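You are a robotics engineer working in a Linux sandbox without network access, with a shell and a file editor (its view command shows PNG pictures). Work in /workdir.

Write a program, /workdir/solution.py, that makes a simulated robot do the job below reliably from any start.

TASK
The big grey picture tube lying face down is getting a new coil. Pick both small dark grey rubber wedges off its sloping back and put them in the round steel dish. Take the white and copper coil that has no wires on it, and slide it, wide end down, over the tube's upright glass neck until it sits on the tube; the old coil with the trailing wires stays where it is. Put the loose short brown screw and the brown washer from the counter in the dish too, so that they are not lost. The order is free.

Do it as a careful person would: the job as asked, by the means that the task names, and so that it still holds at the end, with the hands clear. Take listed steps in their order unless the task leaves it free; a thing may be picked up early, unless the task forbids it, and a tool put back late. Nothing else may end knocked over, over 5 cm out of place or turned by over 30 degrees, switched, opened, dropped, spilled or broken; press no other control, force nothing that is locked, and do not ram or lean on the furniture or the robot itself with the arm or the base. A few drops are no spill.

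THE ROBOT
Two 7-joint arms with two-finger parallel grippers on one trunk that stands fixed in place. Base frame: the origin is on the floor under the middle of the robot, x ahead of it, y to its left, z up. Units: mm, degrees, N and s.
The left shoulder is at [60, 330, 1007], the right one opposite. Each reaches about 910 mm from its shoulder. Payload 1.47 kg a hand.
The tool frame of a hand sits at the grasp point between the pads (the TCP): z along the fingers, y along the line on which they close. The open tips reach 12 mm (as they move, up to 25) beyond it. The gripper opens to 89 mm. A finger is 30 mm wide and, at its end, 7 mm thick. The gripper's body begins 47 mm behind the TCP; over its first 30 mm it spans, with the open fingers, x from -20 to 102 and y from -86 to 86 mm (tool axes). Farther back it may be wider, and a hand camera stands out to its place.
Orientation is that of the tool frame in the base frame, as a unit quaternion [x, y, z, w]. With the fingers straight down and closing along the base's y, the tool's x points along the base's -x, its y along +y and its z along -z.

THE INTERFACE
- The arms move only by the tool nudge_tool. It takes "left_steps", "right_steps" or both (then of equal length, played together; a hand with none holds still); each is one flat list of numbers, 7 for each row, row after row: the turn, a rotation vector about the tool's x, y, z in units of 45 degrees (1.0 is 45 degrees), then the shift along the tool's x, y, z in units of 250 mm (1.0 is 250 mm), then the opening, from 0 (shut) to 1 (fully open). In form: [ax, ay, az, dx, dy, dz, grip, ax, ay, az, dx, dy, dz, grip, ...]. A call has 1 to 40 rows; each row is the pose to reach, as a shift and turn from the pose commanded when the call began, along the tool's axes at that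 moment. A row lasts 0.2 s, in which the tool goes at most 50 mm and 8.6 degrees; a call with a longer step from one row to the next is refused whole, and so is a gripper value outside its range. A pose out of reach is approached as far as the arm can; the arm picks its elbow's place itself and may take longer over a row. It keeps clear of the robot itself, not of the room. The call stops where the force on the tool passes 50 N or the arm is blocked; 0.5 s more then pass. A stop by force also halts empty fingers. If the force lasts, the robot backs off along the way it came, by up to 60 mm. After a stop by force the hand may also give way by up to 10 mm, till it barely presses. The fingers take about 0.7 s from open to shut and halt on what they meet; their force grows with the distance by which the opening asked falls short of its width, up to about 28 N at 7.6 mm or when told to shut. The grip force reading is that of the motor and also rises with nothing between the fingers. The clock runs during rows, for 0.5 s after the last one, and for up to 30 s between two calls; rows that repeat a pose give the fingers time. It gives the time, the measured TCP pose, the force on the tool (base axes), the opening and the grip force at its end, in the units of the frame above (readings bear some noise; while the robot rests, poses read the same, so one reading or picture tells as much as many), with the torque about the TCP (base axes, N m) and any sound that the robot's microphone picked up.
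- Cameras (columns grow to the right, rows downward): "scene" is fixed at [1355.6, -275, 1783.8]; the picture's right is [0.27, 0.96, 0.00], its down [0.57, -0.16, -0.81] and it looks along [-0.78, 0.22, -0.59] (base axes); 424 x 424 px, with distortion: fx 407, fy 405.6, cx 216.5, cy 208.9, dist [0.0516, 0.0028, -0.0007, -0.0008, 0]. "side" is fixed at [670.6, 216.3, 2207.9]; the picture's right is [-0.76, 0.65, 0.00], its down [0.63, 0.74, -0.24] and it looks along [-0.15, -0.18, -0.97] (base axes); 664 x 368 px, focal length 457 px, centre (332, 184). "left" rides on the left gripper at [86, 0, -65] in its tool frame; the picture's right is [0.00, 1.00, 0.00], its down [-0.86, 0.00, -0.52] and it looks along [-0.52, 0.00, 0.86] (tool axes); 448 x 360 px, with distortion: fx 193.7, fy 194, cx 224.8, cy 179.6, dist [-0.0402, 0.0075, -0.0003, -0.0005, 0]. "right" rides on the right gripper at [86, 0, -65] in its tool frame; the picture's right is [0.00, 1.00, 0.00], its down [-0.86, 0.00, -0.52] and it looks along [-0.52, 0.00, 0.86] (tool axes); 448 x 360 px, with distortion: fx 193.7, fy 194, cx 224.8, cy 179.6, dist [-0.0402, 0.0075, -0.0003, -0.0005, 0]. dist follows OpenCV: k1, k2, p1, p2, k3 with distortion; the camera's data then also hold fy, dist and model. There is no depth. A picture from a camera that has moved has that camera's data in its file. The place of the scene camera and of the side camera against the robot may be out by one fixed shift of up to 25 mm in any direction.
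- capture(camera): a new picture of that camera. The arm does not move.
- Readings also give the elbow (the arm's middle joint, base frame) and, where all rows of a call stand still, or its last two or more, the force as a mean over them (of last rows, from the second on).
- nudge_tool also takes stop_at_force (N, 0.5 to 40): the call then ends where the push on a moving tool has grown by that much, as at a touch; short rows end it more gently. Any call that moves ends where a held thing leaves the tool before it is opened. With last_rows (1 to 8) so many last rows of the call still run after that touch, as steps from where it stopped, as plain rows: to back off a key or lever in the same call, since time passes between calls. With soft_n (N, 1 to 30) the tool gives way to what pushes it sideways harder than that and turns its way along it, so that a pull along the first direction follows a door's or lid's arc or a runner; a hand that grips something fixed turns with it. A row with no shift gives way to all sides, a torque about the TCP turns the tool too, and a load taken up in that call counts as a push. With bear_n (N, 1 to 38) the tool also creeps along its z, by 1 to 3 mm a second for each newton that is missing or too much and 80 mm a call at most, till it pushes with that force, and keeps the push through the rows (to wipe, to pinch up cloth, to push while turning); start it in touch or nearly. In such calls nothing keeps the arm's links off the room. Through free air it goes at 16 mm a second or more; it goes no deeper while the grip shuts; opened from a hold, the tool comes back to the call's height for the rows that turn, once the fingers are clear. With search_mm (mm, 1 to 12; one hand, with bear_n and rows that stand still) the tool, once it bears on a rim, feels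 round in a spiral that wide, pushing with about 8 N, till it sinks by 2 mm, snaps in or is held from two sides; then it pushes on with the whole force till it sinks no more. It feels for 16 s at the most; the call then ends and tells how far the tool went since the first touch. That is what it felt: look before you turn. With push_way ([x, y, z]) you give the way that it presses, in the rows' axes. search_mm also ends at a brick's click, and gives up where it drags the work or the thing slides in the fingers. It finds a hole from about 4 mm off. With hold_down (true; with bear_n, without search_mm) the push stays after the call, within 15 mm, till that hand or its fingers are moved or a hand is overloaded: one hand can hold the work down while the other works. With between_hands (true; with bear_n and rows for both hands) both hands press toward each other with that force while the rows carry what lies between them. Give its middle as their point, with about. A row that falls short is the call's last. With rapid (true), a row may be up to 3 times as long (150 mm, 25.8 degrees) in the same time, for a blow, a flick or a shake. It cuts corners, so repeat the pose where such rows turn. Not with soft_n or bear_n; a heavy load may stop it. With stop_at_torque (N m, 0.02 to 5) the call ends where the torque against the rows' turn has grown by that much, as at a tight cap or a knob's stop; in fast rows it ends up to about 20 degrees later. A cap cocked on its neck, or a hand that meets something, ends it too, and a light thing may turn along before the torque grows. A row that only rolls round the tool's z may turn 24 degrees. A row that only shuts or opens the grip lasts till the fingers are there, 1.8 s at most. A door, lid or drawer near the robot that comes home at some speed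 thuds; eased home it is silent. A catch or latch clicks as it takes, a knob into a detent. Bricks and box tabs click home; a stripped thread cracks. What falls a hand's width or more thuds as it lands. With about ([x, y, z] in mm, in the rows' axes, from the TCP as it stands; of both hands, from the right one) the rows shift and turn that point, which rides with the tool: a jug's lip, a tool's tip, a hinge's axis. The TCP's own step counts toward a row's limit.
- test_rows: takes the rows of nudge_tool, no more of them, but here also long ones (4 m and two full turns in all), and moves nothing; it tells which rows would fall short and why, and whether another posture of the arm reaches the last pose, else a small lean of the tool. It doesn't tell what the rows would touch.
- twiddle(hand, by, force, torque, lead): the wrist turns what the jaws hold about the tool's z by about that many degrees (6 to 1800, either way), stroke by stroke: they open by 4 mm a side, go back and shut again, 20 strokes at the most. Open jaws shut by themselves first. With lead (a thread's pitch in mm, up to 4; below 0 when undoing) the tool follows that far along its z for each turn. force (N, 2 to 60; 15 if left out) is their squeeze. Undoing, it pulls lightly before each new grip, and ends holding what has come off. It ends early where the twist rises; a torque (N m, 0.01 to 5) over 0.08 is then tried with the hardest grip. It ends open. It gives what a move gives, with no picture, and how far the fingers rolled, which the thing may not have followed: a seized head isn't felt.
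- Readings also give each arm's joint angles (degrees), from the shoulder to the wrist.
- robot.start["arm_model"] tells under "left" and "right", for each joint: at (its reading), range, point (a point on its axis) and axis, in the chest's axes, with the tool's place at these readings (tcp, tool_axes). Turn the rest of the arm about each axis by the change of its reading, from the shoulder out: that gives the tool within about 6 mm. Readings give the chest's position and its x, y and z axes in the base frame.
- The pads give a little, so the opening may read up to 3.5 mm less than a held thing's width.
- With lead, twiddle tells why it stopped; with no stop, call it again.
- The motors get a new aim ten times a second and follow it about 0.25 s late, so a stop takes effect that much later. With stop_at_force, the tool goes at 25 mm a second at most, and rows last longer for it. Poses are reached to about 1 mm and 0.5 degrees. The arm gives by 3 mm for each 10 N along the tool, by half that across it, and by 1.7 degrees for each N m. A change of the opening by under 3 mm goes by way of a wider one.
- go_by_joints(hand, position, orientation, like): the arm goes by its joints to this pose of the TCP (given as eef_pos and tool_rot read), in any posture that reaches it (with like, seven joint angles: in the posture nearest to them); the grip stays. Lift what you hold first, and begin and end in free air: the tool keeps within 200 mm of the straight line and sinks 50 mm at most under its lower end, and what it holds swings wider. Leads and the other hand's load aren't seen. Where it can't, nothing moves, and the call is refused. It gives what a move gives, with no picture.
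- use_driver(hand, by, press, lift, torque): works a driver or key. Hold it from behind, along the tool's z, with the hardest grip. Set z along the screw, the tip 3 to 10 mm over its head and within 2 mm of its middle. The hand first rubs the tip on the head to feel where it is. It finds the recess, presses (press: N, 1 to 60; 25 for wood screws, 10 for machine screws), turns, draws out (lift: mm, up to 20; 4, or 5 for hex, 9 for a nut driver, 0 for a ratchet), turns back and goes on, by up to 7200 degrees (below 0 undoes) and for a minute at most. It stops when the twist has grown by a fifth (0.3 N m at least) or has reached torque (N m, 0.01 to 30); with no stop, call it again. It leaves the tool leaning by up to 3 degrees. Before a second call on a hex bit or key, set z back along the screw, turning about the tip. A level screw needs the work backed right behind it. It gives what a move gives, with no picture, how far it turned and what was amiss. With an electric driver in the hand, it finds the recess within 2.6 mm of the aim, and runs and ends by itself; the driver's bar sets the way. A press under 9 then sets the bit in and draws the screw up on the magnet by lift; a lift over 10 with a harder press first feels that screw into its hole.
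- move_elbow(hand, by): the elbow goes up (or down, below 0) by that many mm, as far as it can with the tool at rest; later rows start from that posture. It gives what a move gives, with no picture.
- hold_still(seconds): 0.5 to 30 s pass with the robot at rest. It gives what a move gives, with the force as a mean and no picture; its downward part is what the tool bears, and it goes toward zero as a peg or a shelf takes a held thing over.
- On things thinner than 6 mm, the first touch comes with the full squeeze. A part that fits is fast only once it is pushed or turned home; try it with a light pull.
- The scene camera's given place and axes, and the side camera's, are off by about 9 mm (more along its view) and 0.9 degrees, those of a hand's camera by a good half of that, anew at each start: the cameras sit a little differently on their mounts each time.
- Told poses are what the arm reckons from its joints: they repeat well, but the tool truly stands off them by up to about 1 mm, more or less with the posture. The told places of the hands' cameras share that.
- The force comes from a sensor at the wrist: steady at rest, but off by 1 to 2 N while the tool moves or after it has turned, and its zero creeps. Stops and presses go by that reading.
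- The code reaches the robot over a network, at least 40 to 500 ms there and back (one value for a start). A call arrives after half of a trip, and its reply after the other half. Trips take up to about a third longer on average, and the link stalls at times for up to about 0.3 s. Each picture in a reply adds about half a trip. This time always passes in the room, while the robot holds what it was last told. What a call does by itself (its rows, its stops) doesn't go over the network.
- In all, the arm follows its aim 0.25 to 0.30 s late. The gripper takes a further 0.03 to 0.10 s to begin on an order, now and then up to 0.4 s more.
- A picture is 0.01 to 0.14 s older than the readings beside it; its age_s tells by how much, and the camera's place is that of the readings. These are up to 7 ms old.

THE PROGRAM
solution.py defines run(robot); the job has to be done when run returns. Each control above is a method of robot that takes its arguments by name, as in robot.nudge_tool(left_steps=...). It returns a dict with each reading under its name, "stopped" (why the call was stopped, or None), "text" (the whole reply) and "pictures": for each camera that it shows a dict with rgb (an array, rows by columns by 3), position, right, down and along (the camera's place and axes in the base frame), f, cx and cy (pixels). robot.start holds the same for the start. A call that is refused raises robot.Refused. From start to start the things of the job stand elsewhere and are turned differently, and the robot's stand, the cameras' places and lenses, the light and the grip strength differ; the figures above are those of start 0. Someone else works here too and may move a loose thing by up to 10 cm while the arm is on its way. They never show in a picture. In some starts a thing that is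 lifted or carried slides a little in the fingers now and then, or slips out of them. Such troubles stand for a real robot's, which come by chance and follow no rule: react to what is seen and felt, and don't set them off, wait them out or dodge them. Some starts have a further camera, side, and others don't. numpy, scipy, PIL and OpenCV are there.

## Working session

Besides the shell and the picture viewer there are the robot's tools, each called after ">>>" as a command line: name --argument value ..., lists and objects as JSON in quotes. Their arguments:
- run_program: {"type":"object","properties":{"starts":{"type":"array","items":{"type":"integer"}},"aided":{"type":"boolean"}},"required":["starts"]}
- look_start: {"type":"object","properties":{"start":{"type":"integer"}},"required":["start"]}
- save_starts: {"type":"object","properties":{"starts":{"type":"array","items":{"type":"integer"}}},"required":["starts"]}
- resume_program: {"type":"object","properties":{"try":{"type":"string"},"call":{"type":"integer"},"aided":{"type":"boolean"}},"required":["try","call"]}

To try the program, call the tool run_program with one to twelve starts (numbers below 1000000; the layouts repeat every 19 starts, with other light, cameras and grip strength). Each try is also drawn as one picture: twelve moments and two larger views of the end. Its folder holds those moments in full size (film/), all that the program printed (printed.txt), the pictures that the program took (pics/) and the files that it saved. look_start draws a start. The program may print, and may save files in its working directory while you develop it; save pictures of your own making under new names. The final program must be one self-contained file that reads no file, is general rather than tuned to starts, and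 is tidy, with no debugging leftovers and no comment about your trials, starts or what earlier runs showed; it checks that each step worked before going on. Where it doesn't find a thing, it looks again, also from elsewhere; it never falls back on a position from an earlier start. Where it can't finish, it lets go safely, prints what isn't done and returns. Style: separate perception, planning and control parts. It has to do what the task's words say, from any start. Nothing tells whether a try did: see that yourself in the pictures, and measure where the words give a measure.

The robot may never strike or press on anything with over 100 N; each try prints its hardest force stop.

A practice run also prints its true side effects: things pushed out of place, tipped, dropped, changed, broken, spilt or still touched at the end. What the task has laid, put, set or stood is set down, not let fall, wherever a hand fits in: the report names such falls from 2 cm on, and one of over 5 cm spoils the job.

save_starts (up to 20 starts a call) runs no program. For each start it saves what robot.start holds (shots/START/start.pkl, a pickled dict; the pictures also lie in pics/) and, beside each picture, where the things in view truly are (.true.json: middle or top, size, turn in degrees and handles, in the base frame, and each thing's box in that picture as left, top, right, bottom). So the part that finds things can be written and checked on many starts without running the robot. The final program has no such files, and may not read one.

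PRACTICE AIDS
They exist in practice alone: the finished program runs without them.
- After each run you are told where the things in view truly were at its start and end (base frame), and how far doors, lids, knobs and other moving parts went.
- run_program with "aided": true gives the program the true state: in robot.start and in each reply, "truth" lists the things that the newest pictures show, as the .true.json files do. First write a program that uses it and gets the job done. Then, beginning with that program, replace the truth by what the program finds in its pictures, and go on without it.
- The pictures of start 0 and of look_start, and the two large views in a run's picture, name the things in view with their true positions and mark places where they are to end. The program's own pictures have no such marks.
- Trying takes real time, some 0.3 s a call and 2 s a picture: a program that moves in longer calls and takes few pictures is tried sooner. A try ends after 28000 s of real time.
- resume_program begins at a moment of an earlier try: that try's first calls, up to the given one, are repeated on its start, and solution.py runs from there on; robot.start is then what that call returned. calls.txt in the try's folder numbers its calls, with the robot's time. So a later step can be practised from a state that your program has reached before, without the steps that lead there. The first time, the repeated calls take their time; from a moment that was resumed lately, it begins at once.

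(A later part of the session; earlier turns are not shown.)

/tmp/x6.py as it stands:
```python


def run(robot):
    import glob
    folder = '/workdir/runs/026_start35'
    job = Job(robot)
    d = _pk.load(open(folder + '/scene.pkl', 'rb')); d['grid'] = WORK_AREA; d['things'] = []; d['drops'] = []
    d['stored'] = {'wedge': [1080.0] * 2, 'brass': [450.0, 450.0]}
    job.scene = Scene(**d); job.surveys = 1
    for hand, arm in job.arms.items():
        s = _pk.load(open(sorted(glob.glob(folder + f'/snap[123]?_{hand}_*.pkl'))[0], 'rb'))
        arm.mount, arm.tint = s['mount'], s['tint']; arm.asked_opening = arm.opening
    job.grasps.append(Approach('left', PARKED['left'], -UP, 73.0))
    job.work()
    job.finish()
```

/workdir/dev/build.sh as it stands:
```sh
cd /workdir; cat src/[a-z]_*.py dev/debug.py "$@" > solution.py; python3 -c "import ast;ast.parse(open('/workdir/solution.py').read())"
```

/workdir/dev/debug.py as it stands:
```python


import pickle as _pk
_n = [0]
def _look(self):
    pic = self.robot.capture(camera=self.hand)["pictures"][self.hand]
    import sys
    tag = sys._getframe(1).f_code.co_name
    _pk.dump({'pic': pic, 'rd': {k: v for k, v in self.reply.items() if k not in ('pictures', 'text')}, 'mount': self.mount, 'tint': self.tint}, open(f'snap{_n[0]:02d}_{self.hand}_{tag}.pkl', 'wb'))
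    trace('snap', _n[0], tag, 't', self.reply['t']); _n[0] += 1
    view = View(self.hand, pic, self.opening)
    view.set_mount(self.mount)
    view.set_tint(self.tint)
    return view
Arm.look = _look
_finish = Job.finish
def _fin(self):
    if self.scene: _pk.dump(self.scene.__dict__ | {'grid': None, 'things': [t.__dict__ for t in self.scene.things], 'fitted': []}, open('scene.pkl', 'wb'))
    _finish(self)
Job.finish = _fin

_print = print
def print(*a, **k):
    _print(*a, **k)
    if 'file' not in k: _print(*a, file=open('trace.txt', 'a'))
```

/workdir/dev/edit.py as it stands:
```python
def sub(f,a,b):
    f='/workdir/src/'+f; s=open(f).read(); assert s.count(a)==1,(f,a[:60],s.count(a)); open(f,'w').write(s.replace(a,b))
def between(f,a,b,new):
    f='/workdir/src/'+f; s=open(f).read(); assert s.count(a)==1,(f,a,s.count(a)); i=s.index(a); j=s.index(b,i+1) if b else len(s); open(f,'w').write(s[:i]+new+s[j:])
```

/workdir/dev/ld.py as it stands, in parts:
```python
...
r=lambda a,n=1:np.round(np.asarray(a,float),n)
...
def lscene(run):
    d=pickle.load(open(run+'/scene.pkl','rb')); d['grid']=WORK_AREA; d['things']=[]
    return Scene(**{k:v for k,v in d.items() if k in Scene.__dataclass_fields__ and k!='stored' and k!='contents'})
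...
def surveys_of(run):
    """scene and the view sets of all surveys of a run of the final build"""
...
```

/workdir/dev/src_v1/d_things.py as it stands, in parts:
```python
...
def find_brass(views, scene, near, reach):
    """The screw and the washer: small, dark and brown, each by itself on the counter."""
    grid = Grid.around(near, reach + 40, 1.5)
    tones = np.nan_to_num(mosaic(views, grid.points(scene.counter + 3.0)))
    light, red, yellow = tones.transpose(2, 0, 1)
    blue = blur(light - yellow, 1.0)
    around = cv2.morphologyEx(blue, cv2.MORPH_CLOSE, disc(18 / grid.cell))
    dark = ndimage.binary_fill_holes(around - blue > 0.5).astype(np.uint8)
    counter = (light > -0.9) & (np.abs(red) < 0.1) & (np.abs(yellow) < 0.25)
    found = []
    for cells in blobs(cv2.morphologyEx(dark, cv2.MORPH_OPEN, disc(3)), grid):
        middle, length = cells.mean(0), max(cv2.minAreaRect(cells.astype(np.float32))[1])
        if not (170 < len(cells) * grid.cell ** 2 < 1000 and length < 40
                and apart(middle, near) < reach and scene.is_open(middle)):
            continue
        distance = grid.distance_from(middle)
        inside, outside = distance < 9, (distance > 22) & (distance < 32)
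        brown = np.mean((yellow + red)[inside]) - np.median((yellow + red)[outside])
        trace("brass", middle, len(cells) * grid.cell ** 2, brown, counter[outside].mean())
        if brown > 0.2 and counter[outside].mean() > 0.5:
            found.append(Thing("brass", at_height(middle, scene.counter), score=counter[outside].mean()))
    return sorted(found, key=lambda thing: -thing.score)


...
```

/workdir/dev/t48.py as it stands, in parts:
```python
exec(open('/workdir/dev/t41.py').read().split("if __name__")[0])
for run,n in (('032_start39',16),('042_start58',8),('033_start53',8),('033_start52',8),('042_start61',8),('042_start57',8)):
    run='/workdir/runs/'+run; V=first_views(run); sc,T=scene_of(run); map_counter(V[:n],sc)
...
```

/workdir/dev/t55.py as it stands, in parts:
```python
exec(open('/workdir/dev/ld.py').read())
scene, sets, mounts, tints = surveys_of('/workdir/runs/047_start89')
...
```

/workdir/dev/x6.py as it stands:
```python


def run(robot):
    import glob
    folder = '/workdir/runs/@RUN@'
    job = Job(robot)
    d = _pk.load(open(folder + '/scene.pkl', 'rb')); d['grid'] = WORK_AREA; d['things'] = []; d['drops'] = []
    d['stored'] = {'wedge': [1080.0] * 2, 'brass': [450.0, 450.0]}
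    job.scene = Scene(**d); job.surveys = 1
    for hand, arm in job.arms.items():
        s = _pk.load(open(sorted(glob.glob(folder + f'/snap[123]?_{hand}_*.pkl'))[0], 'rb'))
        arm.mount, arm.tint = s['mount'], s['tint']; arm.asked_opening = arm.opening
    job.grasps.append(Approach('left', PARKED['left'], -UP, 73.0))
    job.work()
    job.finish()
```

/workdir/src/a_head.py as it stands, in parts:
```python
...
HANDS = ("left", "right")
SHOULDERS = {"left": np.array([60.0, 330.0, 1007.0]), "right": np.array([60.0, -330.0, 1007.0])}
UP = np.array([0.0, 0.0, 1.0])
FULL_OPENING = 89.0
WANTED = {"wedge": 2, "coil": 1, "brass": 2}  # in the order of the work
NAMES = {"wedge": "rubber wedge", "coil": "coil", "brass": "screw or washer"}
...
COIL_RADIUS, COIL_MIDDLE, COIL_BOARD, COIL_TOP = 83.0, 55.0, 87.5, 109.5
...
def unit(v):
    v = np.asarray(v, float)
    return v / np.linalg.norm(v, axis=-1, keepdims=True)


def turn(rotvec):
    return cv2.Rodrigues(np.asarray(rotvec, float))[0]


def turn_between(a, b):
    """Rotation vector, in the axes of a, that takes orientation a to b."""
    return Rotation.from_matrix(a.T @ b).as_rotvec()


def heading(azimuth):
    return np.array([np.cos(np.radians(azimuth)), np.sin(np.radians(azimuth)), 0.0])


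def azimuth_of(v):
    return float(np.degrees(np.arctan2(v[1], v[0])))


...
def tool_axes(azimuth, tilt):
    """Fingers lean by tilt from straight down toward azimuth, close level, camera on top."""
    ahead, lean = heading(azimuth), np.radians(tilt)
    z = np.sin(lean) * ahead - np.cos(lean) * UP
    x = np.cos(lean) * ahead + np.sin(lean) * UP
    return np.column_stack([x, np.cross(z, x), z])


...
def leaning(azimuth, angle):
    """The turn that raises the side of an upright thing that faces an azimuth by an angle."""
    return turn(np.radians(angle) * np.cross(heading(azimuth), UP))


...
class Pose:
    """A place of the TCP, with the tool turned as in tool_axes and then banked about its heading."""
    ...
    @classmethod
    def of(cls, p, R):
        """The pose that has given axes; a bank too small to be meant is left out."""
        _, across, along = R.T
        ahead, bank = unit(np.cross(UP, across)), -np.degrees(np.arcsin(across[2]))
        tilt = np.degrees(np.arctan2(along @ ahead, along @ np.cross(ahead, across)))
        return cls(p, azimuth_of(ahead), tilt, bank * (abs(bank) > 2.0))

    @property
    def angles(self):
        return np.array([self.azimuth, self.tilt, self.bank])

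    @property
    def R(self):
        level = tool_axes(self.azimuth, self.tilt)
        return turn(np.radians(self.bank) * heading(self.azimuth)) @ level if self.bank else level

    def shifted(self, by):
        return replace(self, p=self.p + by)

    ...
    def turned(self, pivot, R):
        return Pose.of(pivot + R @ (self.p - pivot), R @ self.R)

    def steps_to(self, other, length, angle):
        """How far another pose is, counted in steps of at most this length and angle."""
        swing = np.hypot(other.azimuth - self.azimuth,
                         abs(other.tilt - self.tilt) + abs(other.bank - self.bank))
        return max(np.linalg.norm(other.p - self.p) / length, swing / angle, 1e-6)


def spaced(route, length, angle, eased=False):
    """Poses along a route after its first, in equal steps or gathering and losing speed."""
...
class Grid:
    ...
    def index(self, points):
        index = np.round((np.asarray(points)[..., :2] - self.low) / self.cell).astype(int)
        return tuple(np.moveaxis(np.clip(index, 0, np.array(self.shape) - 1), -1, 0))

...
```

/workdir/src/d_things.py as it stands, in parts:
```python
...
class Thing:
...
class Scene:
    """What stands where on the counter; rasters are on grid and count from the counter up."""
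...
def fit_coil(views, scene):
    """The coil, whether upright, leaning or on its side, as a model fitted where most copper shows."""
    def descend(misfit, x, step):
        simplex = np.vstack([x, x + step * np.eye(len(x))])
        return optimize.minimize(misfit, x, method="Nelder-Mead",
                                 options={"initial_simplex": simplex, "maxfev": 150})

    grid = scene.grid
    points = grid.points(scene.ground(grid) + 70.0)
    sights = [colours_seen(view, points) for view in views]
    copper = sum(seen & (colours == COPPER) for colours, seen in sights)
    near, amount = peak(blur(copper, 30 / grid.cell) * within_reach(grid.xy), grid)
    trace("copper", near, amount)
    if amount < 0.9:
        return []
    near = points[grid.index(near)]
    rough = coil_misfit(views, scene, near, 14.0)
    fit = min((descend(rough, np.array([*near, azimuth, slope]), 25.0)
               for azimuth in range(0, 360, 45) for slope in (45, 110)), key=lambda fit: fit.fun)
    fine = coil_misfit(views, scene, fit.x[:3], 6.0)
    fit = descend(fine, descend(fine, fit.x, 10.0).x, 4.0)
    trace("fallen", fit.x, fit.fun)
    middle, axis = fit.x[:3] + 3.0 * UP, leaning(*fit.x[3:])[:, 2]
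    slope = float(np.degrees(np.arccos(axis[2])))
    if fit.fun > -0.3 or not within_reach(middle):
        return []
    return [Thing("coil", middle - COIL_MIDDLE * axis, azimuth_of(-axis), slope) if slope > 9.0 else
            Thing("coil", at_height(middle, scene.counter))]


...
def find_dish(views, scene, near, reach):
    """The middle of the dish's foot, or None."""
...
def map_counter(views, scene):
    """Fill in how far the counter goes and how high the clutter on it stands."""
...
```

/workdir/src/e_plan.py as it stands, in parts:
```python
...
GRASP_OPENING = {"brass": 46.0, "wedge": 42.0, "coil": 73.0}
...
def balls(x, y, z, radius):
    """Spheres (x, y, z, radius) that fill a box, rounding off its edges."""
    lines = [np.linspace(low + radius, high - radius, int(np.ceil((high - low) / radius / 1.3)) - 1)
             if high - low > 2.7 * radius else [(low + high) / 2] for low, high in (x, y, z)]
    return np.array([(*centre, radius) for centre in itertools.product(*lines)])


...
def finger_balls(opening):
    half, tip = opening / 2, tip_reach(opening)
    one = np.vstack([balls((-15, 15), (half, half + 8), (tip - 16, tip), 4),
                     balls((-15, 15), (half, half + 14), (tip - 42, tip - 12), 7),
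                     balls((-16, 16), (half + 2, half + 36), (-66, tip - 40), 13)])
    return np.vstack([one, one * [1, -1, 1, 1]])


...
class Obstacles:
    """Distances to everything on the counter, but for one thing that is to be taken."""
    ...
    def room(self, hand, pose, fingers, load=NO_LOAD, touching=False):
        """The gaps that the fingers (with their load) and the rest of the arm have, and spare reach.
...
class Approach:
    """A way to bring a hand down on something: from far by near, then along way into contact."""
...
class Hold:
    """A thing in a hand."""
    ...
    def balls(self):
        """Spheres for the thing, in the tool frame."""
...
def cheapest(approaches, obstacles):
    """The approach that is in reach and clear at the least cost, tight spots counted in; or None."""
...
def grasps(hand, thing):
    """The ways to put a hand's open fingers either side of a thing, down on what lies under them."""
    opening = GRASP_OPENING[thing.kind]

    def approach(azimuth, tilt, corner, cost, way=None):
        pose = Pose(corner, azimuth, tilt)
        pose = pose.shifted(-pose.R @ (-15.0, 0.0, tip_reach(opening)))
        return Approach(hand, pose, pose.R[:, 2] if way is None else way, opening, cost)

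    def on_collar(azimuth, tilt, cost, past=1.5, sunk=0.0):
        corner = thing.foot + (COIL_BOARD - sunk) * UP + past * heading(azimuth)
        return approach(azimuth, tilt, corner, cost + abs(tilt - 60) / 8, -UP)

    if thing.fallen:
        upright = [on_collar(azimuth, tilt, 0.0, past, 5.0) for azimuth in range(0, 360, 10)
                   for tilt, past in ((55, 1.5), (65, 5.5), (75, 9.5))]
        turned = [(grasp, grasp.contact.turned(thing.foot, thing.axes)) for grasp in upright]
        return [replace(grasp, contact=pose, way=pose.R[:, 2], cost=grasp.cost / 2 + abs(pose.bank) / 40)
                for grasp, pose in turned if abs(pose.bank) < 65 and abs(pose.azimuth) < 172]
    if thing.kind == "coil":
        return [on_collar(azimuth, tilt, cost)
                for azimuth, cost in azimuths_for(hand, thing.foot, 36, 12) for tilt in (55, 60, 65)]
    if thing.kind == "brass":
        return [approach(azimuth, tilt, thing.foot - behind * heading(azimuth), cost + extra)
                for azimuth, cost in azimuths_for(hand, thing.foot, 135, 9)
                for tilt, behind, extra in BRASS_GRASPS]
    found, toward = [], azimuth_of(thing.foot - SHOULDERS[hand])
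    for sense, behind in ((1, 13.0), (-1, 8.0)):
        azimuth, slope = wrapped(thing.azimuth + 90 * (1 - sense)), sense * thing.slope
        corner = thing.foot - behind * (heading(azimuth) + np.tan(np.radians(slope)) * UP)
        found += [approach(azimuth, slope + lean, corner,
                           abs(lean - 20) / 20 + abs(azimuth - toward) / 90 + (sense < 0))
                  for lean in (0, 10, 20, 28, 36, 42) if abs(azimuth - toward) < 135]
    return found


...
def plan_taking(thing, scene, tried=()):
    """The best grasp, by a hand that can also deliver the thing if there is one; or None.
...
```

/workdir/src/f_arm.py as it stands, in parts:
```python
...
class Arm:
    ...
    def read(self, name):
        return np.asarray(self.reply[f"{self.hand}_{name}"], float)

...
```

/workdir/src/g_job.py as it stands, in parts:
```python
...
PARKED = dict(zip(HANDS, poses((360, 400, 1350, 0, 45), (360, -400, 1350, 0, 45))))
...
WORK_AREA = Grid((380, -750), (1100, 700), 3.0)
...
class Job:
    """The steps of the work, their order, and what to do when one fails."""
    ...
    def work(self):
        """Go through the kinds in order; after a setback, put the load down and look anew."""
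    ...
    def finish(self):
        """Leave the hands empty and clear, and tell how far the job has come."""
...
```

View /workdir/pics/a.png

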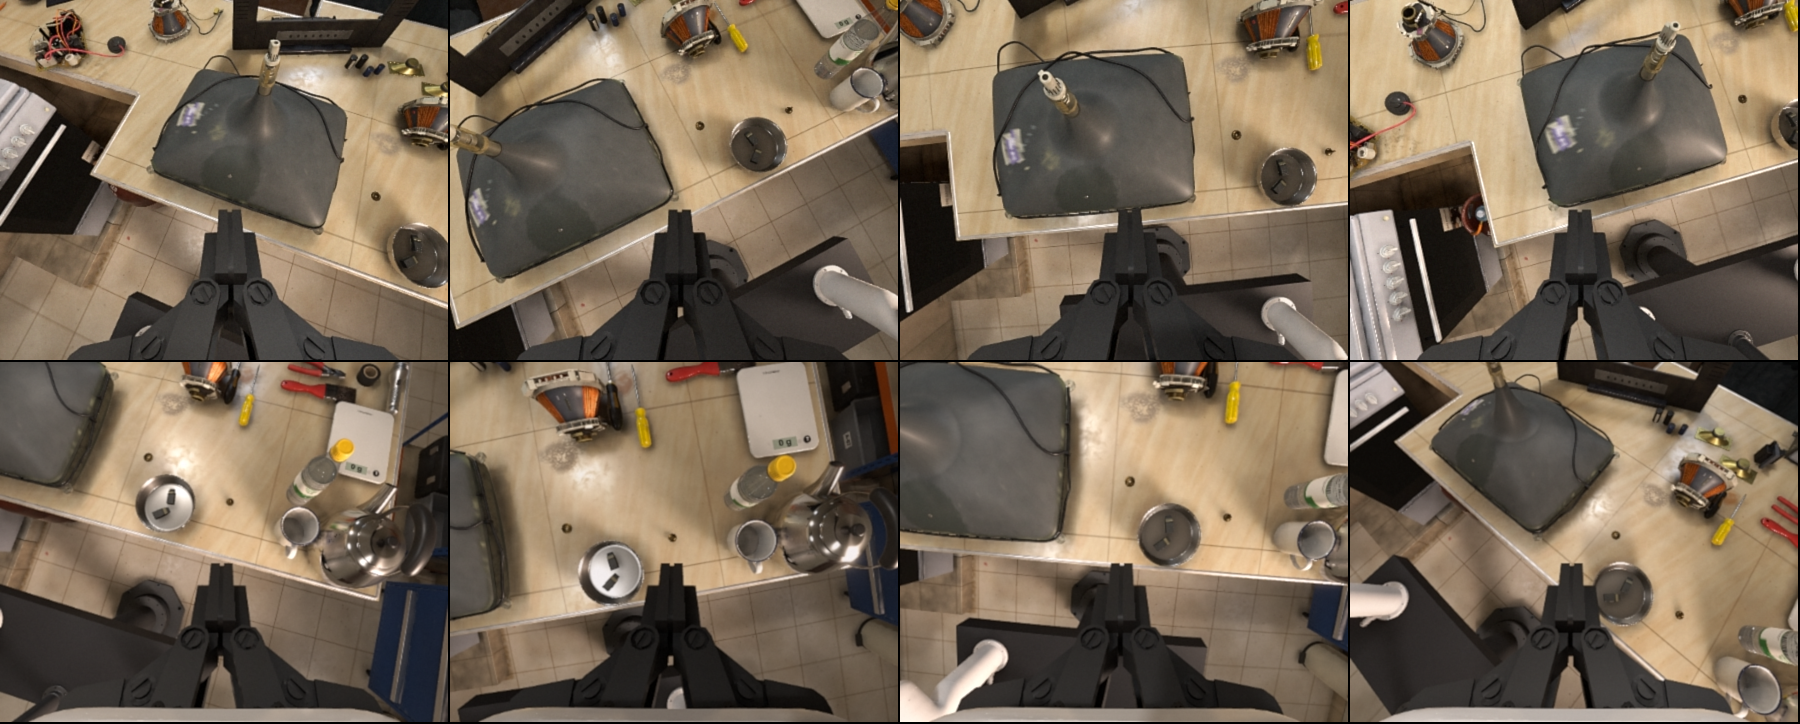

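```bash
cd /workdir && for r in runs/02[2356]_* runs/03[23]_* runs/04[247]_*; do if grep -q "coil slipped" $r/printed.txt 2>/dev/null; then echo "== $r: $(grep -c 'coil slipped' $r/printed.txt) slips; $(tail -1 $r/printed.txt | cut -c1-50)"; [ -f $r/trace.txt ] && grep -n -B3 -A0 "coil slipped" $r/trace.txt | cut -c1-190; grep -h "^fallen" $r/trace.txt 2>/dev/null | head -2; fi; done; grep -n "trace(" src/*.py | cut -c1-170
```

```text
== runs/025_start26: 1 slips; Not in place: 1 x coil.
184-   l [ 704.8  202.  1366.4] -11 60 51.1 [ 0.1  0.1 -4.8] 
185-stand [ 559.   541.1 1014.8] 23.12 60.0 4.44
186-   l [ 564.6  523.8 1093.1] 21 60 0.0 [ 0.4  0.3 -0.8] stopped in row 29 (left hand): the held thing left the tool; the commanded pose is now the
187:Setback: the coil slipped out of the fingers.
== runs/026_start30: 1 slips; Done: the coil sits on the tube; the wedges, the s
145-collar [-0.3 -0.   0. ] 0.92
146-tip [ 0.1  0.1 -8.4] 0.93
147-   l [ 706.   301.  1216.3] -2 60 27.5 [ 0.5  2.7 -6.2] stopped in row 12 (left hand): the held thing left the tool; the commanded pose is now the
148:Setback: the coil slipped out of the fingers.
== runs/032_start37: 1 slips; Not in place: 2 x rubber wedge.
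237-snap 50 take t 274.8
238-collar [-0.6  1.4  0. ] 0.94
239-   l [ 761.1  -81.7 1103.1] -28 66 0.0 [-0.3  0.4  0.8] stopped in row 14 (left hand): the held thing left the tool; the commanded pose is now the
240:Setback: the coil slipped out of the fingers.
== runs/033_start37: 3 slips; Not in place: 1 x coil.
95-   l [ 779.4 -192.1 1010.5] -36 65 73.3 [0.6 0.3 0.2] 
96-held 51.5
97-   l [ 779.2 -192.3 1035.7] -36 65 0.0 [0.  0.1 0.1] stopped in row 10 (left hand): the held thing left the tool; the commanded pose is now the
98:Setback: the coil slipped out of the fingers.
--
139-snap 28 take t 222.5
140-collar [-0.1  0.8  0. ] 0.95
141-   l [ 760.8  -86.  1102.1] -29 66 0.0 [0.6 0.4 0.8] stopped in row 13 (left hand): the held thing left the tool; the commanded pose is now the
142:Setback: the coil slipped out of the fingers.
--
181-snap 39 take t 283.5
182-collar [ 0.6  0.3 -1.5] 0.88
183-   l [ 719.6  138.8 1327.6] -11 61 0.0 [-0.8 -0.2 -0.6] stopped in row 25 (left hand): the held thing left the tool; the commanded pose is now the
184:Setback: the coil slipped out of the fingers.
== runs/033_start49: 1 slips; Done: the coil sits on the tube; the wedges, the s
100-collar [-0.5 -2.3  1.5] 0.93
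101-stand [ 797.5  -95.6 1010.4] 17.48 60.0 4.39
102-   r [ 796.7  -96.2 1036.9] 17 60 0.0 [-0.3  0.1 -0.3] stopped in row 6 (right hand): the held thing left the tool; the commanded pose is now the
103:Setback: the coil slipped out of the fingers.
== runs/033_start50: 1 slips; Done: the coil sits on the tube; the wedges, the s
117-   l [ 801.9 -101.7 1012.9] -18 60 72.9 [ 0.   0.3 -0.1] 
118-held 51.6
119-   l [ 803.1  -99.9 1034.3] -18 60 0.0 [0.3 0.2 0.3] stopped in row 8 (left hand): the held thing left the tool; the commanded pose is now the 
120:Setback: the coil slipped out of the fingers.
== runs/042_start58: 2 slips; Not in place: 2 x screw or washer.
106-snap 18 take t 183.6
107-collar [-2.  -0.4  0. ] 0.91
108-   l [ 736.8   10.8 1119.8] -14 61 0.0 [0.3 0.3 0.7] stopped in row 14 (left hand): the held thing left the tool; the commanded pose is now the
109:Setback: the coil slipped out of the fingers.
--
150-snap 29 take t 252.4
151-collar [-0.4 -4.   1.5] 0.91
152-   l [ 608.   294.5 1367. ] -3 60 0.0 [ 0.  -0.2  0.2] stopped in row 34 (left hand): the held thing left the tool; the commanded pose is now the
153:Setback: the coil slipped out of the fingers.
fallen again [ 0.2 -0.8  0. ] 0.62
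fallen again [-1.7 -0.4  0. ] 0.43
== runs/042_start67: 1 slips; Done: the coil sits on the tube; the wedges, the s
98-snap 18 take t 200.4
99-collar [ 0.5 -1.3 -1.5] 0.95
100-   l [ 788.   -31.5 1117.8] -16 65 0.0 [0.3 0.1 0.3] stopped in row 13 (left hand): the held thing left the tool; the commanded pose is now the
101:Setback: the coil slipped out of the fingers.
== runs/044_start71: 1 slips; Done: the coil sits on the tube; the wedges, the s
== runs/047_start89: 1 slips; Not in place: 1 x coil.
src/a_head.py:42:def trace(*what):
src/d_things.py:103:    trace("coil", top, score)
src/d_things.py:167:    trace("copper", near, amount)
src/d_things.py:176:    trace("fallen", fit.x, fit.fun)
src/d_things.py:188:    trace("fallen again", top - COIL_TOP * UP, score)
src/d_things.py:196:    trace("fitted", top - scene.neck, score)
src/d_things.py:209:    trace("dish", middle, score)
src/d_things.py:236:        trace("spot", middle, len(cells) * grid.cell ** 2, np.array(size), brown, counter[outside].mean())
src/d_things.py:319:        trace("wedge", wedge.foot, wedge.azimuth, wedge.score) if is_wedge else None
src/f_arm.py:125:            trace("  ", self.hand[0], self.pose.p, round(self.pose.azimuth), round(self.pose.tilt), self.opening, self.read("force"), (stopped or "")[:90
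src/g_job.py:62:        trace("survey", [(t.kind, t.foot.round().tolist()) for t in scene.things], scene.stored)
src/g_job.py:81:        trace("counter", counter, "neck", tube[0])
src/g_job.py:114:            trace("count", kind, int(mask.sum()), int(grown), count)
src/g_job.py:135:        trace("collar", top - expected, score)
src/g_job.py:189:            trace("touch", touched, beyond)
src/g_job.py:210:            trace("grasp", thing.kind, grasp.hand, grasp.contact.p, grasp.contact.azimuth, grasp.contact.tilt, grasp.cost)
src/g_job.py:244:        trace("held", arm.opening)
src/g_job.py:296:        trace("stand", approach.contact.p, approach.contact.azimuth, approach.contact.tilt, approach.cost)
src/g_job.py:306:        trace("store", approach.contact.p, approach.contact.azimuth, approach.contact.tilt, approach.cost)
src/g_job.py:333:            trace("tip", tip - top, score)
src/g_job.py:364:            trace("seat", touched, depth())
```

```bash
cd /workdir && cat dev/rec.sh dev/drop.sh; ls dev | tr '\n' ' '; cat dev/x7.py; grep -ln "plan_righting" dev/*.py
```

```text
#!/bin/sh
sed "s/@RUN@/$1/" /workdir/dev/x6.py > /tmp/x6.py; sh /workdir/dev/build.sh /tmp/x6.py
#!/bin/sh
# drop.sh RUN FRACTION RECOVER
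sed "s/@RUN@/$1/; s/@F@/$2/; s/@RECOVER@/${3:-False}/" /workdir/dev/x5.py > /tmp/x5.py; sh /workdir/dev/build.sh /tmp/x5.py
base.py build.sh debug.py drop.sh e1.py e2.py e3.py e4.py e5.py edit.py fc.py final.py knuck.cache ld.py lg.sh log.sh rec.sh show.py solution_033.py solution_v1.py src_v1 summ.py t1.py t10.py t11.py t12.py t13.py t14.py t15.py t16.py t17.py t18.py t19.py t2.py t20.py t21.py t22.py t23.py t24.py t25.py t26.py t27.py t28.py t29.py t3.py t30.py t31.py t32.py t33.py t34.py t35.py t36.py t37.py t4.py t40.py t41.py t42.py t43.py t44.py t45.py t46.py t47.py t48.py t49.py t5.py t50.py t51.py t52.py t53.py t54.py t55.py t6.py t7.py t8.py t9.py up.py x1.py x2.py x3.py x4.py x5.py x6.py x7.py x8.py x9.py 

def resumed_job(robot, folder, snap):
    """Dev only: a Job in the state of an earlier run, with the coil in the left hand."""
    import glob
    job = Job(robot)
    d = _pk.load(open(folder + '/scene.pkl', 'rb')); d['grid'] = WORK_AREA; d['things'] = []; d['drops'] = []
    d['stored'] = {'wedge': d['stored']['wedge'], 'brass': [450.0, 450.0]}
    job.scene = Scene(**d); job.surveys = 1
    for hand, arm in job.arms.items():
        s = _pk.load(open(sorted(glob.glob(folder + f'/snap[123]*_{hand}_*.pkl'))[0], 'rb'))
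        arm.mount, arm.tint = s['mount'], s['tint']
    arm = job.arms['left']; arm.asked_opening = 0.0
    pose = arm.pose
    arm.hold = Hold.of('left', Thing('coil', pose.p + 6 * heading(pose.azimuth) - 109 * UP), pose, arm.opening)
    job.grasps.append(Approach('left', pose, -UP, 73.0))
    job.find_collar(arm, arm.look())
    return job, arm


def run(robot):
    job, arm = resumed_job(robot, '/workdir/runs/026_start35', 0)
    approach = plan_seating(arm.hold, job.scene, Obstacles(job.scene))
    job.carry(arm, approach.contact)
    top = job.find_collar(arm, arm.look())
    arm.glide([arm.pose.shifted(at_height(job.scene.neck - top, 0.0))])
    arm.release()
    job.scene.drops.append(('coil', arm.pose.p))
    job.work()
    job.finish()
dev/t36.py
```

```bash
cd /workdir && cat > dev/t56.py <<'EOF'
exec(open('/workdir/dev/ld.py').read())
import time, collections
trace = lambda *a: None
if len(sys.argv) > 1: exec(open(sys.argv[1]).read())
rng = np.random.default_rng(0); tally = collections.defaultdict(collections.Counter); slow = 0
for run in ['042_start57', '042_start60', '042_start63', '042_start66', '042_start61', '042_start64']:
    scene = lscene('/workdir/runs/' + run); free = Obstacles(scene).aside[..., 1]; inland = Obstacles(scene).inland
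    n = 0
    while n < 30:
        m = np.array([rng.uniform(480, 960), rng.uniform(-420, 100), scene.counter + 47]); az = rng.uniform(-180, 180)
        c = scene.grid.index(m)
        if free[c] < 75 or inland[c] < 60: continue
        n += 1
        coil = Thing('coil', m - COIL_MIDDLE * leaning(az, 110.)[:, 2], az, 110.); scene.things = [coil]
        ob = Obstacles(scene, coil); t0 = time.time()
        ok = plan_taking(coil, scene); slow = max(slow, time.time() - t0)
        res = 'ok' if ok else 'no righting' if any(cheapest(grasps(h, coil), ob) for h in HANDS) else 'no grasp'
        tally[int(abs(az) // 30) * 30][res] += 1; tally['x>780' if m[0] > 780 else 'x<780'][res] += 1; tally['all'][res] += 1
for k in sorted(tally, key=lambda k: str(k).zfill(3)): print(k, dict(tally[k]))
print('slowest', slow)
EOF
time python3 dev/t56.py
```

```text
0 {'ok': 19, 'no grasp': 2}
30 {'no grasp': 13, 'ok': 24}
60 {'no grasp': 11, 'ok': 14}
90 {'no grasp': 25, 'ok': 9}
120 {'no grasp': 22, 'ok': 6}
150 {'no grasp': 31, 'ok': 4}
all {'no grasp': 104, 'ok': 76}
x<780 {'no grasp': 46, 'ok': 56}
x>780 {'no grasp': 58, 'ok': 20}
slowest 0.2862834930419922
real	1m0.695s
user	1m0.053s
sys	0m0.305s
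```

```bash
cd /workdir && cat dev/x6.py; cat > dev/t57.py <<'EOF'
exec(open('/workdir/dev/ld.py').read())
trace = lambda *a: None
scene, sets, mounts, tints = surveys_of('/workdir/runs/047_start89')
within_reach = lambda places: np.min([np.linalg.norm(places[..., :2] - at[:2], axis=-1) for at in SHOULDERS.values()], axis=0) < 960
out = []
for k, W in enumerate(sets[1:7]):
    scene.things = []
    scene.dish = find_dish(W, scene, (650., -100.), 480)
    c = fit_coil(W, scene)
    if not c: print(k, 'none'); continue
    scene.things = c; map_counter(W + sets[k], scene)
    g = cheapest(grasps('right', c[0]), Obstacles(scene, c[0]))
    print(k, r(c[0].middle), r(c[0].azimuth), r(c[0].slope), g and (r(g.contact.p), r(g.contact.angles), r(g.cost)), plan_taking(c[0], scene) is not None)
    out.append((dict(scene.__dict__, grid=None, things=[]), c[0].__dict__))
pickle.dump(out, open('/tmp/s89.pkl', 'wb'))
EOF
python3 dev/t57.py
```

```text
def run(robot):
    import glob
    folder = '/workdir/runs/@RUN@'
    job = Job(robot)
    d = _pk.load(open(folder + '/scene.pkl', 'rb')); d['grid'] = WORK_AREA; d['things'] = []; d['drops'] = []
    d['stored'] = {'wedge': [1080.0] * 2, 'brass': [450.0, 450.0]}
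    job.scene = Scene(**d); job.surveys = 1
    for hand, arm in job.arms.items():
        s = _pk.load(open(sorted(glob.glob(folder + f'/snap[123]?_{hand}_*.pkl'))[0], 'rb'))
        arm.mount, arm.tint = s['mount'], s['tint']; arm.asked_opening = arm.opening
    job.grasps.append(Approach('left', PARKED['left'], -UP, 73.0))
    job.work()
    job.finish()
0 [ 932.8 -219.2  943.9] -0.3 110.3 (array([ 888.1, -220.8,  930.7]), array([-169.1,  -38.1,  -27.6]), np.float64(3.0)) False
1 [ 933.2 -217.9  943. ] -1.0 111.7 (array([ 888.8, -218.9,  928.8]), array([-169.5,  -39.4,  -26.8]), np.float64(2.3)) False
2 [ 939.1 -218.1  933.7] 1.3 108.4 None False
3 [ 934.  -221.   939.2] -1.4 108.9 (array([ 888.8, -221.6,  927.2]), array([-171.4,  -36.3,  -26.9]), np.float64(3.4)) False
4 none
5 [ 933.8 -218.   936.2] -2.8 105.6 None False
```

```bash
cd /workdir && cat > dev/p1.py <<'EOF'
def plan_righting(hold, start, obstacles):
    """A clear way that draws a coil up and in, and turns it upright there; or None."""
    fingers, load = finger_balls(hold.width), hold.balls()
    to_middle = hold.foot + COIL_MIDDLE * tool_axes(0.0, hold.tilt)[2]
    toward = azimuth_of(start.p + start.R @ to_middle - SHOULDERS[hold.hand])
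    for draw, rise, twist in itertools.product(range(0, 250, 60), (35, 70, 120), (0, 30, -30)):
        drawn = start.shifted(rise * UP - draw * heading(toward))
        route = spaced([start, drawn], 40.0, np.inf) + [
            pose.shifted((drawn.R - pose.R) @ to_middle)
            for pose in spaced([drawn, Pose(drawn.p, toward + twist, hold.tilt)], np.inf, 10.0)]
        if all(min(obstacles.room(hold.hand, pose, fingers, load)) > 10.0 for pose in route):
            return route
    return None
EOF
cat > dev/t58.py <<'EOF'
exec(open('/workdir/dev/ld.py').read())
trace = lambda *a: None
exec(open('/workdir/dev/p1.py').read())
for d, c in pickle.load(open('/tmp/s89.pkl', 'rb')):
    scene = Scene(**dict(d, grid=WORK_AREA)); coil = Thing(**c); scene.things = [coil]
    g = plan_taking(coil, scene); print(g and r(g.contact.angles))
    if g:
        hold = Hold.of(g.hand, coil, g.contact, 54); ob = Obstacles(scene, coil)
        R = plan_righting(hold, g.contact.shifted(25 * UP), ob)
        for p in R[::3] + R[-1:]: print('   ', r(p.p, 0), r(p.angles, 0), r(ob.room(g.hand, p, finger_balls(54), hold.balls()), 0))
EOF
python3 dev/t58.py; python3 dev/t56.py dev/p1.py
```

```text
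None
None
None
None
None
0 {'ok': 17, 'no righting': 2, 'no grasp': 2}
30 {'no grasp': 13, 'ok': 22, 'no righting': 2}
60 {'no grasp': 11, 'ok': 14}
90 {'no grasp': 25, 'ok': 8, 'no righting': 1}
120 {'no grasp': 22, 'ok': 3, 'no righting': 3}
150 {'no grasp': 31, 'no righting': 1, 'ok': 3}
all {'no grasp': 104, 'ok': 67, 'no righting': 9}
x<780 {'no grasp': 46, 'ok': 49, 'no righting': 7}
x>780 {'no grasp': 58, 'ok': 18, 'no righting': 2}
slowest 0.5054726600646973
```

```bash
cd /workdir && cat > dev/t59.py <<'EOF'
exec(open('/workdir/dev/ld.py').read())
trace = lambda *a: None
d, c = pickle.load(open('/tmp/s89.pkl', 'rb'))[0]
scene = Scene(**dict(d, grid=WORK_AREA)); coil = Thing(**c); scene.things = [coil]; obstacles = Obstacles(scene, coil)
g = cheapest(grasps('right', coil), obstacles)
hold = Hold.of(g.hand, coil, g.contact, 54); start = g.contact.shifted(25 * UP); print(hold, g.contact)
fingers, load = finger_balls(hold.width), hold.balls()
to_middle = hold.foot + COIL_MIDDLE * tool_axes(0.0, hold.tilt)[2]
print(start.p + start.R @ to_middle)
toward = azimuth_of(start.p + start.R @ to_middle - SHOULDERS[hold.hand])
for draw, rise, twist in [(180, 120, 0)]:
    drawn = start.shifted(rise * UP - draw * heading(toward))
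    route = spaced([start, drawn], 40.0, np.inf) + [pose.shifted((drawn.R - pose.R) @ to_middle) for pose in spaced([drawn, Pose(drawn.p, toward + twist, hold.tilt)], np.inf, 10.0)]
    for p in route: print('   ', r(p.p, 0), r(p.angles, 0), r(obstacles.room(g.hand, p, fingers, load), 0))
print('geodesic')
middle = start.p + start.R @ to_middle
swing = start.R @ turn_between(start.R, tool_axes(toward, hold.tilt))
for s in np.linspace(0, 1, 19):
    p = start.turned(middle, turn(s * swing)).shifted(70 * UP - 100 * heading(toward)); print('   ', r(p.p, 0), r(p.angles, 0), r(obstacles.room(g.hand, p, fingers, load), 0))
EOF
python3 dev/t59.py
```

```text
Hold(hand='right', kind='coil', foot=array([-97.1476616 ,  -0.        ,  29.80767308]), tilt=np.float64(74.99999999999999), turned=-150.345021329605, width=54) Pose(p=array([ 888.08031018, -220.78201835,  930.7138787 ]), azimuth=-169.14775279200842, tilt=np.float64(-38.10863775293492), bank=np.float64(-27.639510890422905))
[ 932.8405554  -219.24641515  968.92685461]
    [ 858. -225.  976.] [-169.  -38.  -28.] [21. 61. 38.]
    [ 829. -228.  996.] [-169.  -38.  -28.] [41. 81. 63.]
    [ 799. -232. 1016.] [-169.  -38.  -28.] [58. 76. 87.]
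    [ 769. -236. 1036.] [-169.  -38.  -28.] [ 73.  83. 110.]
    [ 739. -240. 1056.] [-169.  -38.  -28.] [ 94.  99. 131.]
    [ 710. -243. 1076.] [-169.  -38.  -28.] [121. 120. 150.]
    [ 710. -252. 1079.] [-161.  -33.  -26.] [118. 132. 112.]
    [ 712. -260. 1082.] [-154.  -28.  -25.] [114. 147.  71.]
    [ 715. -267. 1086.] [-146.  -23.  -24.] [111. 143.  28.]
    [ 720. -273. 1090.] [-138.  -18.  -23.] [108. 147. -13.]
    [ 725. -278. 1093.] [-131.  -14.  -22.] [106. 139. -50.]
    [ 732. -282. 1097.] [-123.   -9.  -20.] [103. 139. -82.]
    [ 739. -284. 1101.] [-115.   -4.  -19.] [ 101.  148. -107.]
    [ 746. -285. 1105.] [-108.    1.  -18.] [ 100.  159. -125.]
    [ 753. -284. 1108.] [-100.    6.  -17.] [  97.  175. -135.]
    [ 759. -282. 1112.] [-92.  11. -16.] [  95.  195. -137.]
    [ 764. -279. 1115.] [-85.  16. -14.] [  95.  205. -131.]
    [ 769. -275. 1118.] [-77.  21. -13.] [  97.  203. -118.]
    [ 772. -270. 1121.] [-69.  26. -12.] [ 99. 197. -97.]
    [ 774. -265. 1124.] [-62.  31. -11.] [100. 191. -71.]
    [ 775. -260. 1127.] [-54.  36. -10.] [102. 184. -40.]
    [ 775. -255. 1129.] [-46.  41.  -8.] [104. 176.  -6.]
    [ 773. -250. 1131.] [-39.  45.  -7.] [107. 206.  30.]
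    [ 770. -246. 1133.] [-31.  50.  -6.] [110. 195.  67.]
    [ 767. -243. 1134.] [-23.  55.  -5.] [114. 186. 102.]
    [ 763. -241. 1135.] [-16.  60.  -4.] [115. 176. 133.]
    [ 759. -241. 1135.] [-8. 65. -2.] [109. 161. 160.]
    [ 755. -241. 1136.] [-0. 70. -1.] [106. 137. 180.]
    [ 751. -242. 1135.] [ 7. 75.  0.] [103. 129. 195.]
geodesic
    [ 789. -233. 1026.] [-169.  -38.  -28.] [65. 79. 94.]
    [ 788. -228. 1028.] [-175.  -37.  -35.] [61. 80. 99.]
    [ 789. -223. 1030.] [179. -34. -42.] [ 57.  84. 104.]
    [ 789. -218. 1033.] [171. -30. -49.] [ 52.  91. 110.]
    [ 790. -214. 1037.] [161. -23. -55.] [ 50. 101. 115.]
    [ 792. -211. 1041.] [148. -14. -60.] [ 50. 100. 120.]
    [ 794. -208. 1046.] [131.  -0. -64.] [ 52.  90. 125.]
    [ 797. -206. 1050.] [111.  17. -66.] [ 50.  81. 129.]
    [ 800. -204. 1055.] [ 90.  34. -65.] [ 49.  74. 132.]
    [ 803. -204. 1060.] [ 72.  49. -61.] [ 48.  68. 135.]
    [ 806. -204. 1064.] [ 58.  59. -56.] [ 48.  63. 136.]
    [ 809. -205. 1069.] [ 48.  66. -50.] [ 48.  60. 136.]
    [ 813. -207. 1073.] [ 40.  71. -44.] [ 50.  58. 135.]
    [ 816. -210. 1076.] [ 33.  74. -37.] [ 53.  56. 134.]
    [ 820. -213. 1079.] [ 27.  76. -29.] [ 57.  55. 132.]
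    [ 823. -217. 1082.] [ 22.  76. -22.] [ 62.  53. 130.]
    [ 825. -222. 1084.] [ 17.  77. -15.] [ 68.  54. 129.]
    [ 828. -227. 1085.] [12. 76. -7.] [ 64.  63. 128.]
    [ 830. -232. 1085.] [ 7. 75.  0.] [ 58.  79. 126.]
```

```bash
cd /workdir && cat > /tmp/e.py <<'EOF'
exec(open('/workdir/dev/edit.py').read())
between('a_head.py', '        """The pose that has given axes;', '    @property\n    def angles', '''        """The pose that has given axes; a bank too small to be meant is left out.

        Its azimuth may pass 180 where the wrist gets to a banked pose sooner that way round.
        """
        _, across, along = R.T
        ahead, bank = unit(np.cross(UP, across)), -np.degrees(np.arcsin(across[2]))
        tilt = np.degrees(np.arctan2(along @ ahead, along @ np.cross(ahead, across)))
        azimuth, bank = azimuth_of(ahead), bank * (abs(bank) > 2.0)
        halves = np.radians([azimuth, tilt - EASY_TILT, bank]) / 2
        if bank and np.prod(np.cos(halves)) + np.prod(np.sin(halves)) < 0:
            azimuth -= 360.0 * np.sign(azimuth)
        return cls(p, azimuth, tilt, bank)

''')
sub('a_head.py', '''    def steps_to(self, other, length, angle):''', '''    def twist_from(self, azimuth):
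        """How far the tool is turned from where the wrist holds it easily toward an azimuth."""
        return np.degrees(np.linalg.norm(turn_between(self.R, tool_axes(azimuth, EASY_TILT))))

    def steps_to(self, other, length, angle):''')
sub('a_head.py', 'FULL_OPENING = 89.0\n', 'FULL_OPENING, EASY_TILT = 89.0, 45.0\n')
sub('e_plan.py', '''    opening = GRASP_OPENING[thing.kind]

    def approach(''', '''    opening, toward = GRASP_OPENING[thing.kind], azimuth_of(thing.foot - SHOULDERS[hand])

    def approach(''')
sub('e_plan.py', '''                for grasp, pose in turned if abs(pose.bank) < 65 and abs(pose.azimuth) < 172]
''', '''                for grasp, pose in turned
                if abs(pose.bank) < 65 and pose.twist_from(0.0) < 176 and pose.twist_from(toward) < 168]
''')
sub('e_plan.py', '''    found, toward = [], azimuth_of(thing.foot - SHOULDERS[hand])
''', '''    found = []
''')
sub('d_things.py', 'not within_reach(middle):', 'not within_reach(middle + (COIL_TOP - COIL_MIDDLE) * axis):')
EOF
python3 /tmp/e.py && sed -i '/^exec(open(.\/workdir\/dev\/p1.py/d' dev/t58.py && python3 dev/t58.py; python3 dev/t56.py
```

```text
[186.7 -36.5 -18.4]
    [ 838. -226.  991.] [187. -36. -18.] [37. 81. 56.]
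    [ 839. -211.  998.] [168. -29. -40.] [29. 94. 66.]
    [ 845. -199. 1010.] [134.  -6. -57.] [18. 78. 77.]
    [ 854. -195. 1024.] [ 81.  37. -59.] [13. 52. 85.]
    [ 864. -199. 1037.] [ 44.  65. -44.] [15. 34. 87.]
    [ 873. -210. 1047.] [ 23.  74. -23.] [26. 24. 83.]
    [ 880. -226. 1050.] [ 7. 75. -0.] [25. 44. 80.]
    [ 880. -226. 1050.] [ 7. 75. -0.] [25. 44. 80.]
[186.2 -37.8 -17.6]
    [ 889. -218.  989.] [186. -38. -18.] [38. 77. 12.]
    [ 890. -202.  996.] [167. -31. -40.] [29. 88. 20.]
    [ 895. -191. 1008.] [135.  -8. -57.] [18. 84. 29.]
    [ 904. -187. 1023.] [ 82.  36. -59.] [12. 58. 35.]
    [ 914. -191. 1036.] [ 44.  64. -44.] [14. 40. 36.]
    [ 924. -202. 1046.] [ 23.  74. -23.] [25. 33. 33.]
    [ 930. -218. 1050.] [ 7. 75.  0.] [37. 48. 30.]
    [ 930. -218. 1050.] [ 7. 75.  0.] [37. 48. 30.]
None
[184.8 -34.8 -17.6]
    [ 839. -227. 1022.] [185. -35. -18.] [ 57. 110.  43.]
    [ 841. -212. 1029.] [165. -27. -39.] [ 58. 121.  54.]
    [ 847. -201. 1041.] [133.  -5. -56.] [ 48. 115.  66.]
    [ 856. -197. 1055.] [ 82.  37. -58.] [43. 89. 76.]
    [ 866. -201. 1068.] [ 44.  64. -43.] [46. 69. 80.]
    [ 875. -212. 1077.] [ 23.  74. -22.] [49. 56. 78.]
    [ 881. -228. 1081.] [ 7. 75. -0.] [56. 74. 77.]
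    [ 881. -228. 1081.] [ 7. 75. -0.] [56. 74. 77.]
[182.  -41.3 -16.6]
    [ 886. -217. 1022.] [182. -41. -17.] [ 19. 103.  21.]
    [ 888. -201. 1029.] [162. -33. -37.] [ 32. 120.  25.]
    [ 895. -190. 1040.] [130. -11. -53.] [ 44. 122.  28.]
    [ 904. -187. 1054.] [ 83.  26. -55.] [ 33. 111.  28.]
    [ 915. -191. 1067.] [ 46.  53. -42.] [ 18. 107.  26.]
    [ 924. -203. 1076.] [ 24.  63. -22.] [ 19. 112.  22.]
    [ 930. -219. 1080.] [ 7. 65. -0.] [ 24. 120.  19.]
    [ 930. -219. 1080.] [ 7. 65. -0.] [ 24. 120.  19.]
0 {'ok': 20, 'no grasp': 1}
30 {'no grasp': 13, 'ok': 24}
60 {'no grasp': 11, 'ok': 14}
90 {'no grasp': 25, 'ok': 9}
120 {'no grasp': 22, 'ok': 6}
150 {'no grasp': 31, 'ok': 4}
all {'no grasp': 103, 'ok': 77}
x<780 {'no grasp': 45, 'ok': 57}
x>780 {'no grasp': 58, 'ok': 20}
slowest 0.31120944023132324
```

```bash
cd /workdir && cat > dev/x10.py <<'EOF'

def run(robot):
    job = Job(robot)
    job.grasps.append(Approach('left', PARKED['left'], -UP, 73.0))
    try:
        job.work()
    finally:
        job.finish()
EOF
sh dev/build.sh dev/x10.py
```

```text
(no output)
```

>>> resume_program --try "047_start89" --call 97

```text
start 89: the program ran to its end; ended at 746 s after 218 calls; force stops 0; side effects: spare yoke tipped; spare yoke was dropped, not set down; picture: runs/048_start89/film.png
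truly, at the start (base frame, mm): rubber wedge middle [623.0, 277.0, 1050.0], turned 163.0 degrees; steel parts dish middle [566.0, -233.0, 921.0], turned -58.0 degrees; rubber wedge middle [676.0, 166.0, 1052.0], turned -112.0 degrees; spare yoke middle [837.0, -160.0, 955.0], turned 107.0 degrees; picture tube middle [737.0, 246.0, 1066.0], turned -90.0 degrees; tube screw middle [622.0, -384.0, 911.0], turned 50.0 degrees; tube washer middle [690.0, -130.0, 901.0], turned -3.0 degrees; lid middle [690.0, -555.0, 1110.0], turned -90.0 degrees
truly, at the end (base frame, mm): rubber wedge middle [544.0, -223.0, 921.0], turned 131.0 degrees; steel parts dish middle [566.0, -233.0, 921.0], turned -58.0 degrees; rubber wedge middle [593.0, -235.0, 920.0], turned -168.0 degrees; spare yoke middle [953.0, -203.0, 949.0], turned 16.0 degrees; picture tube middle [737.0, 246.0, 1066.0], turned -90.0 degrees; tube screw middle [580.0, -216.0, 925.0], turned 57.0 degrees; tube washer middle [550.0, -258.0, 915.0], turned -8.0 degrees; lid middle [690.0, -555.0, 1110.0], turned -90.0 degrees
truly, parts that move: kitchen scale tare button slides from 0 (shut) to 2 (open) mm: -0 at the start, -0 to -0 on the way, -0 at the end
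Setback: the coil slipped out of the fingers.
Setback: no coil is in sight.
Setback: no hand can get at the coil.
Setback: no coil is in sight.
Setback: no coil is in sight.
Setback: no coil is in sight.
Setback: no hand can get at the coil.
Setback: no coil is in sight.
Not in place: 1 x coil.
```

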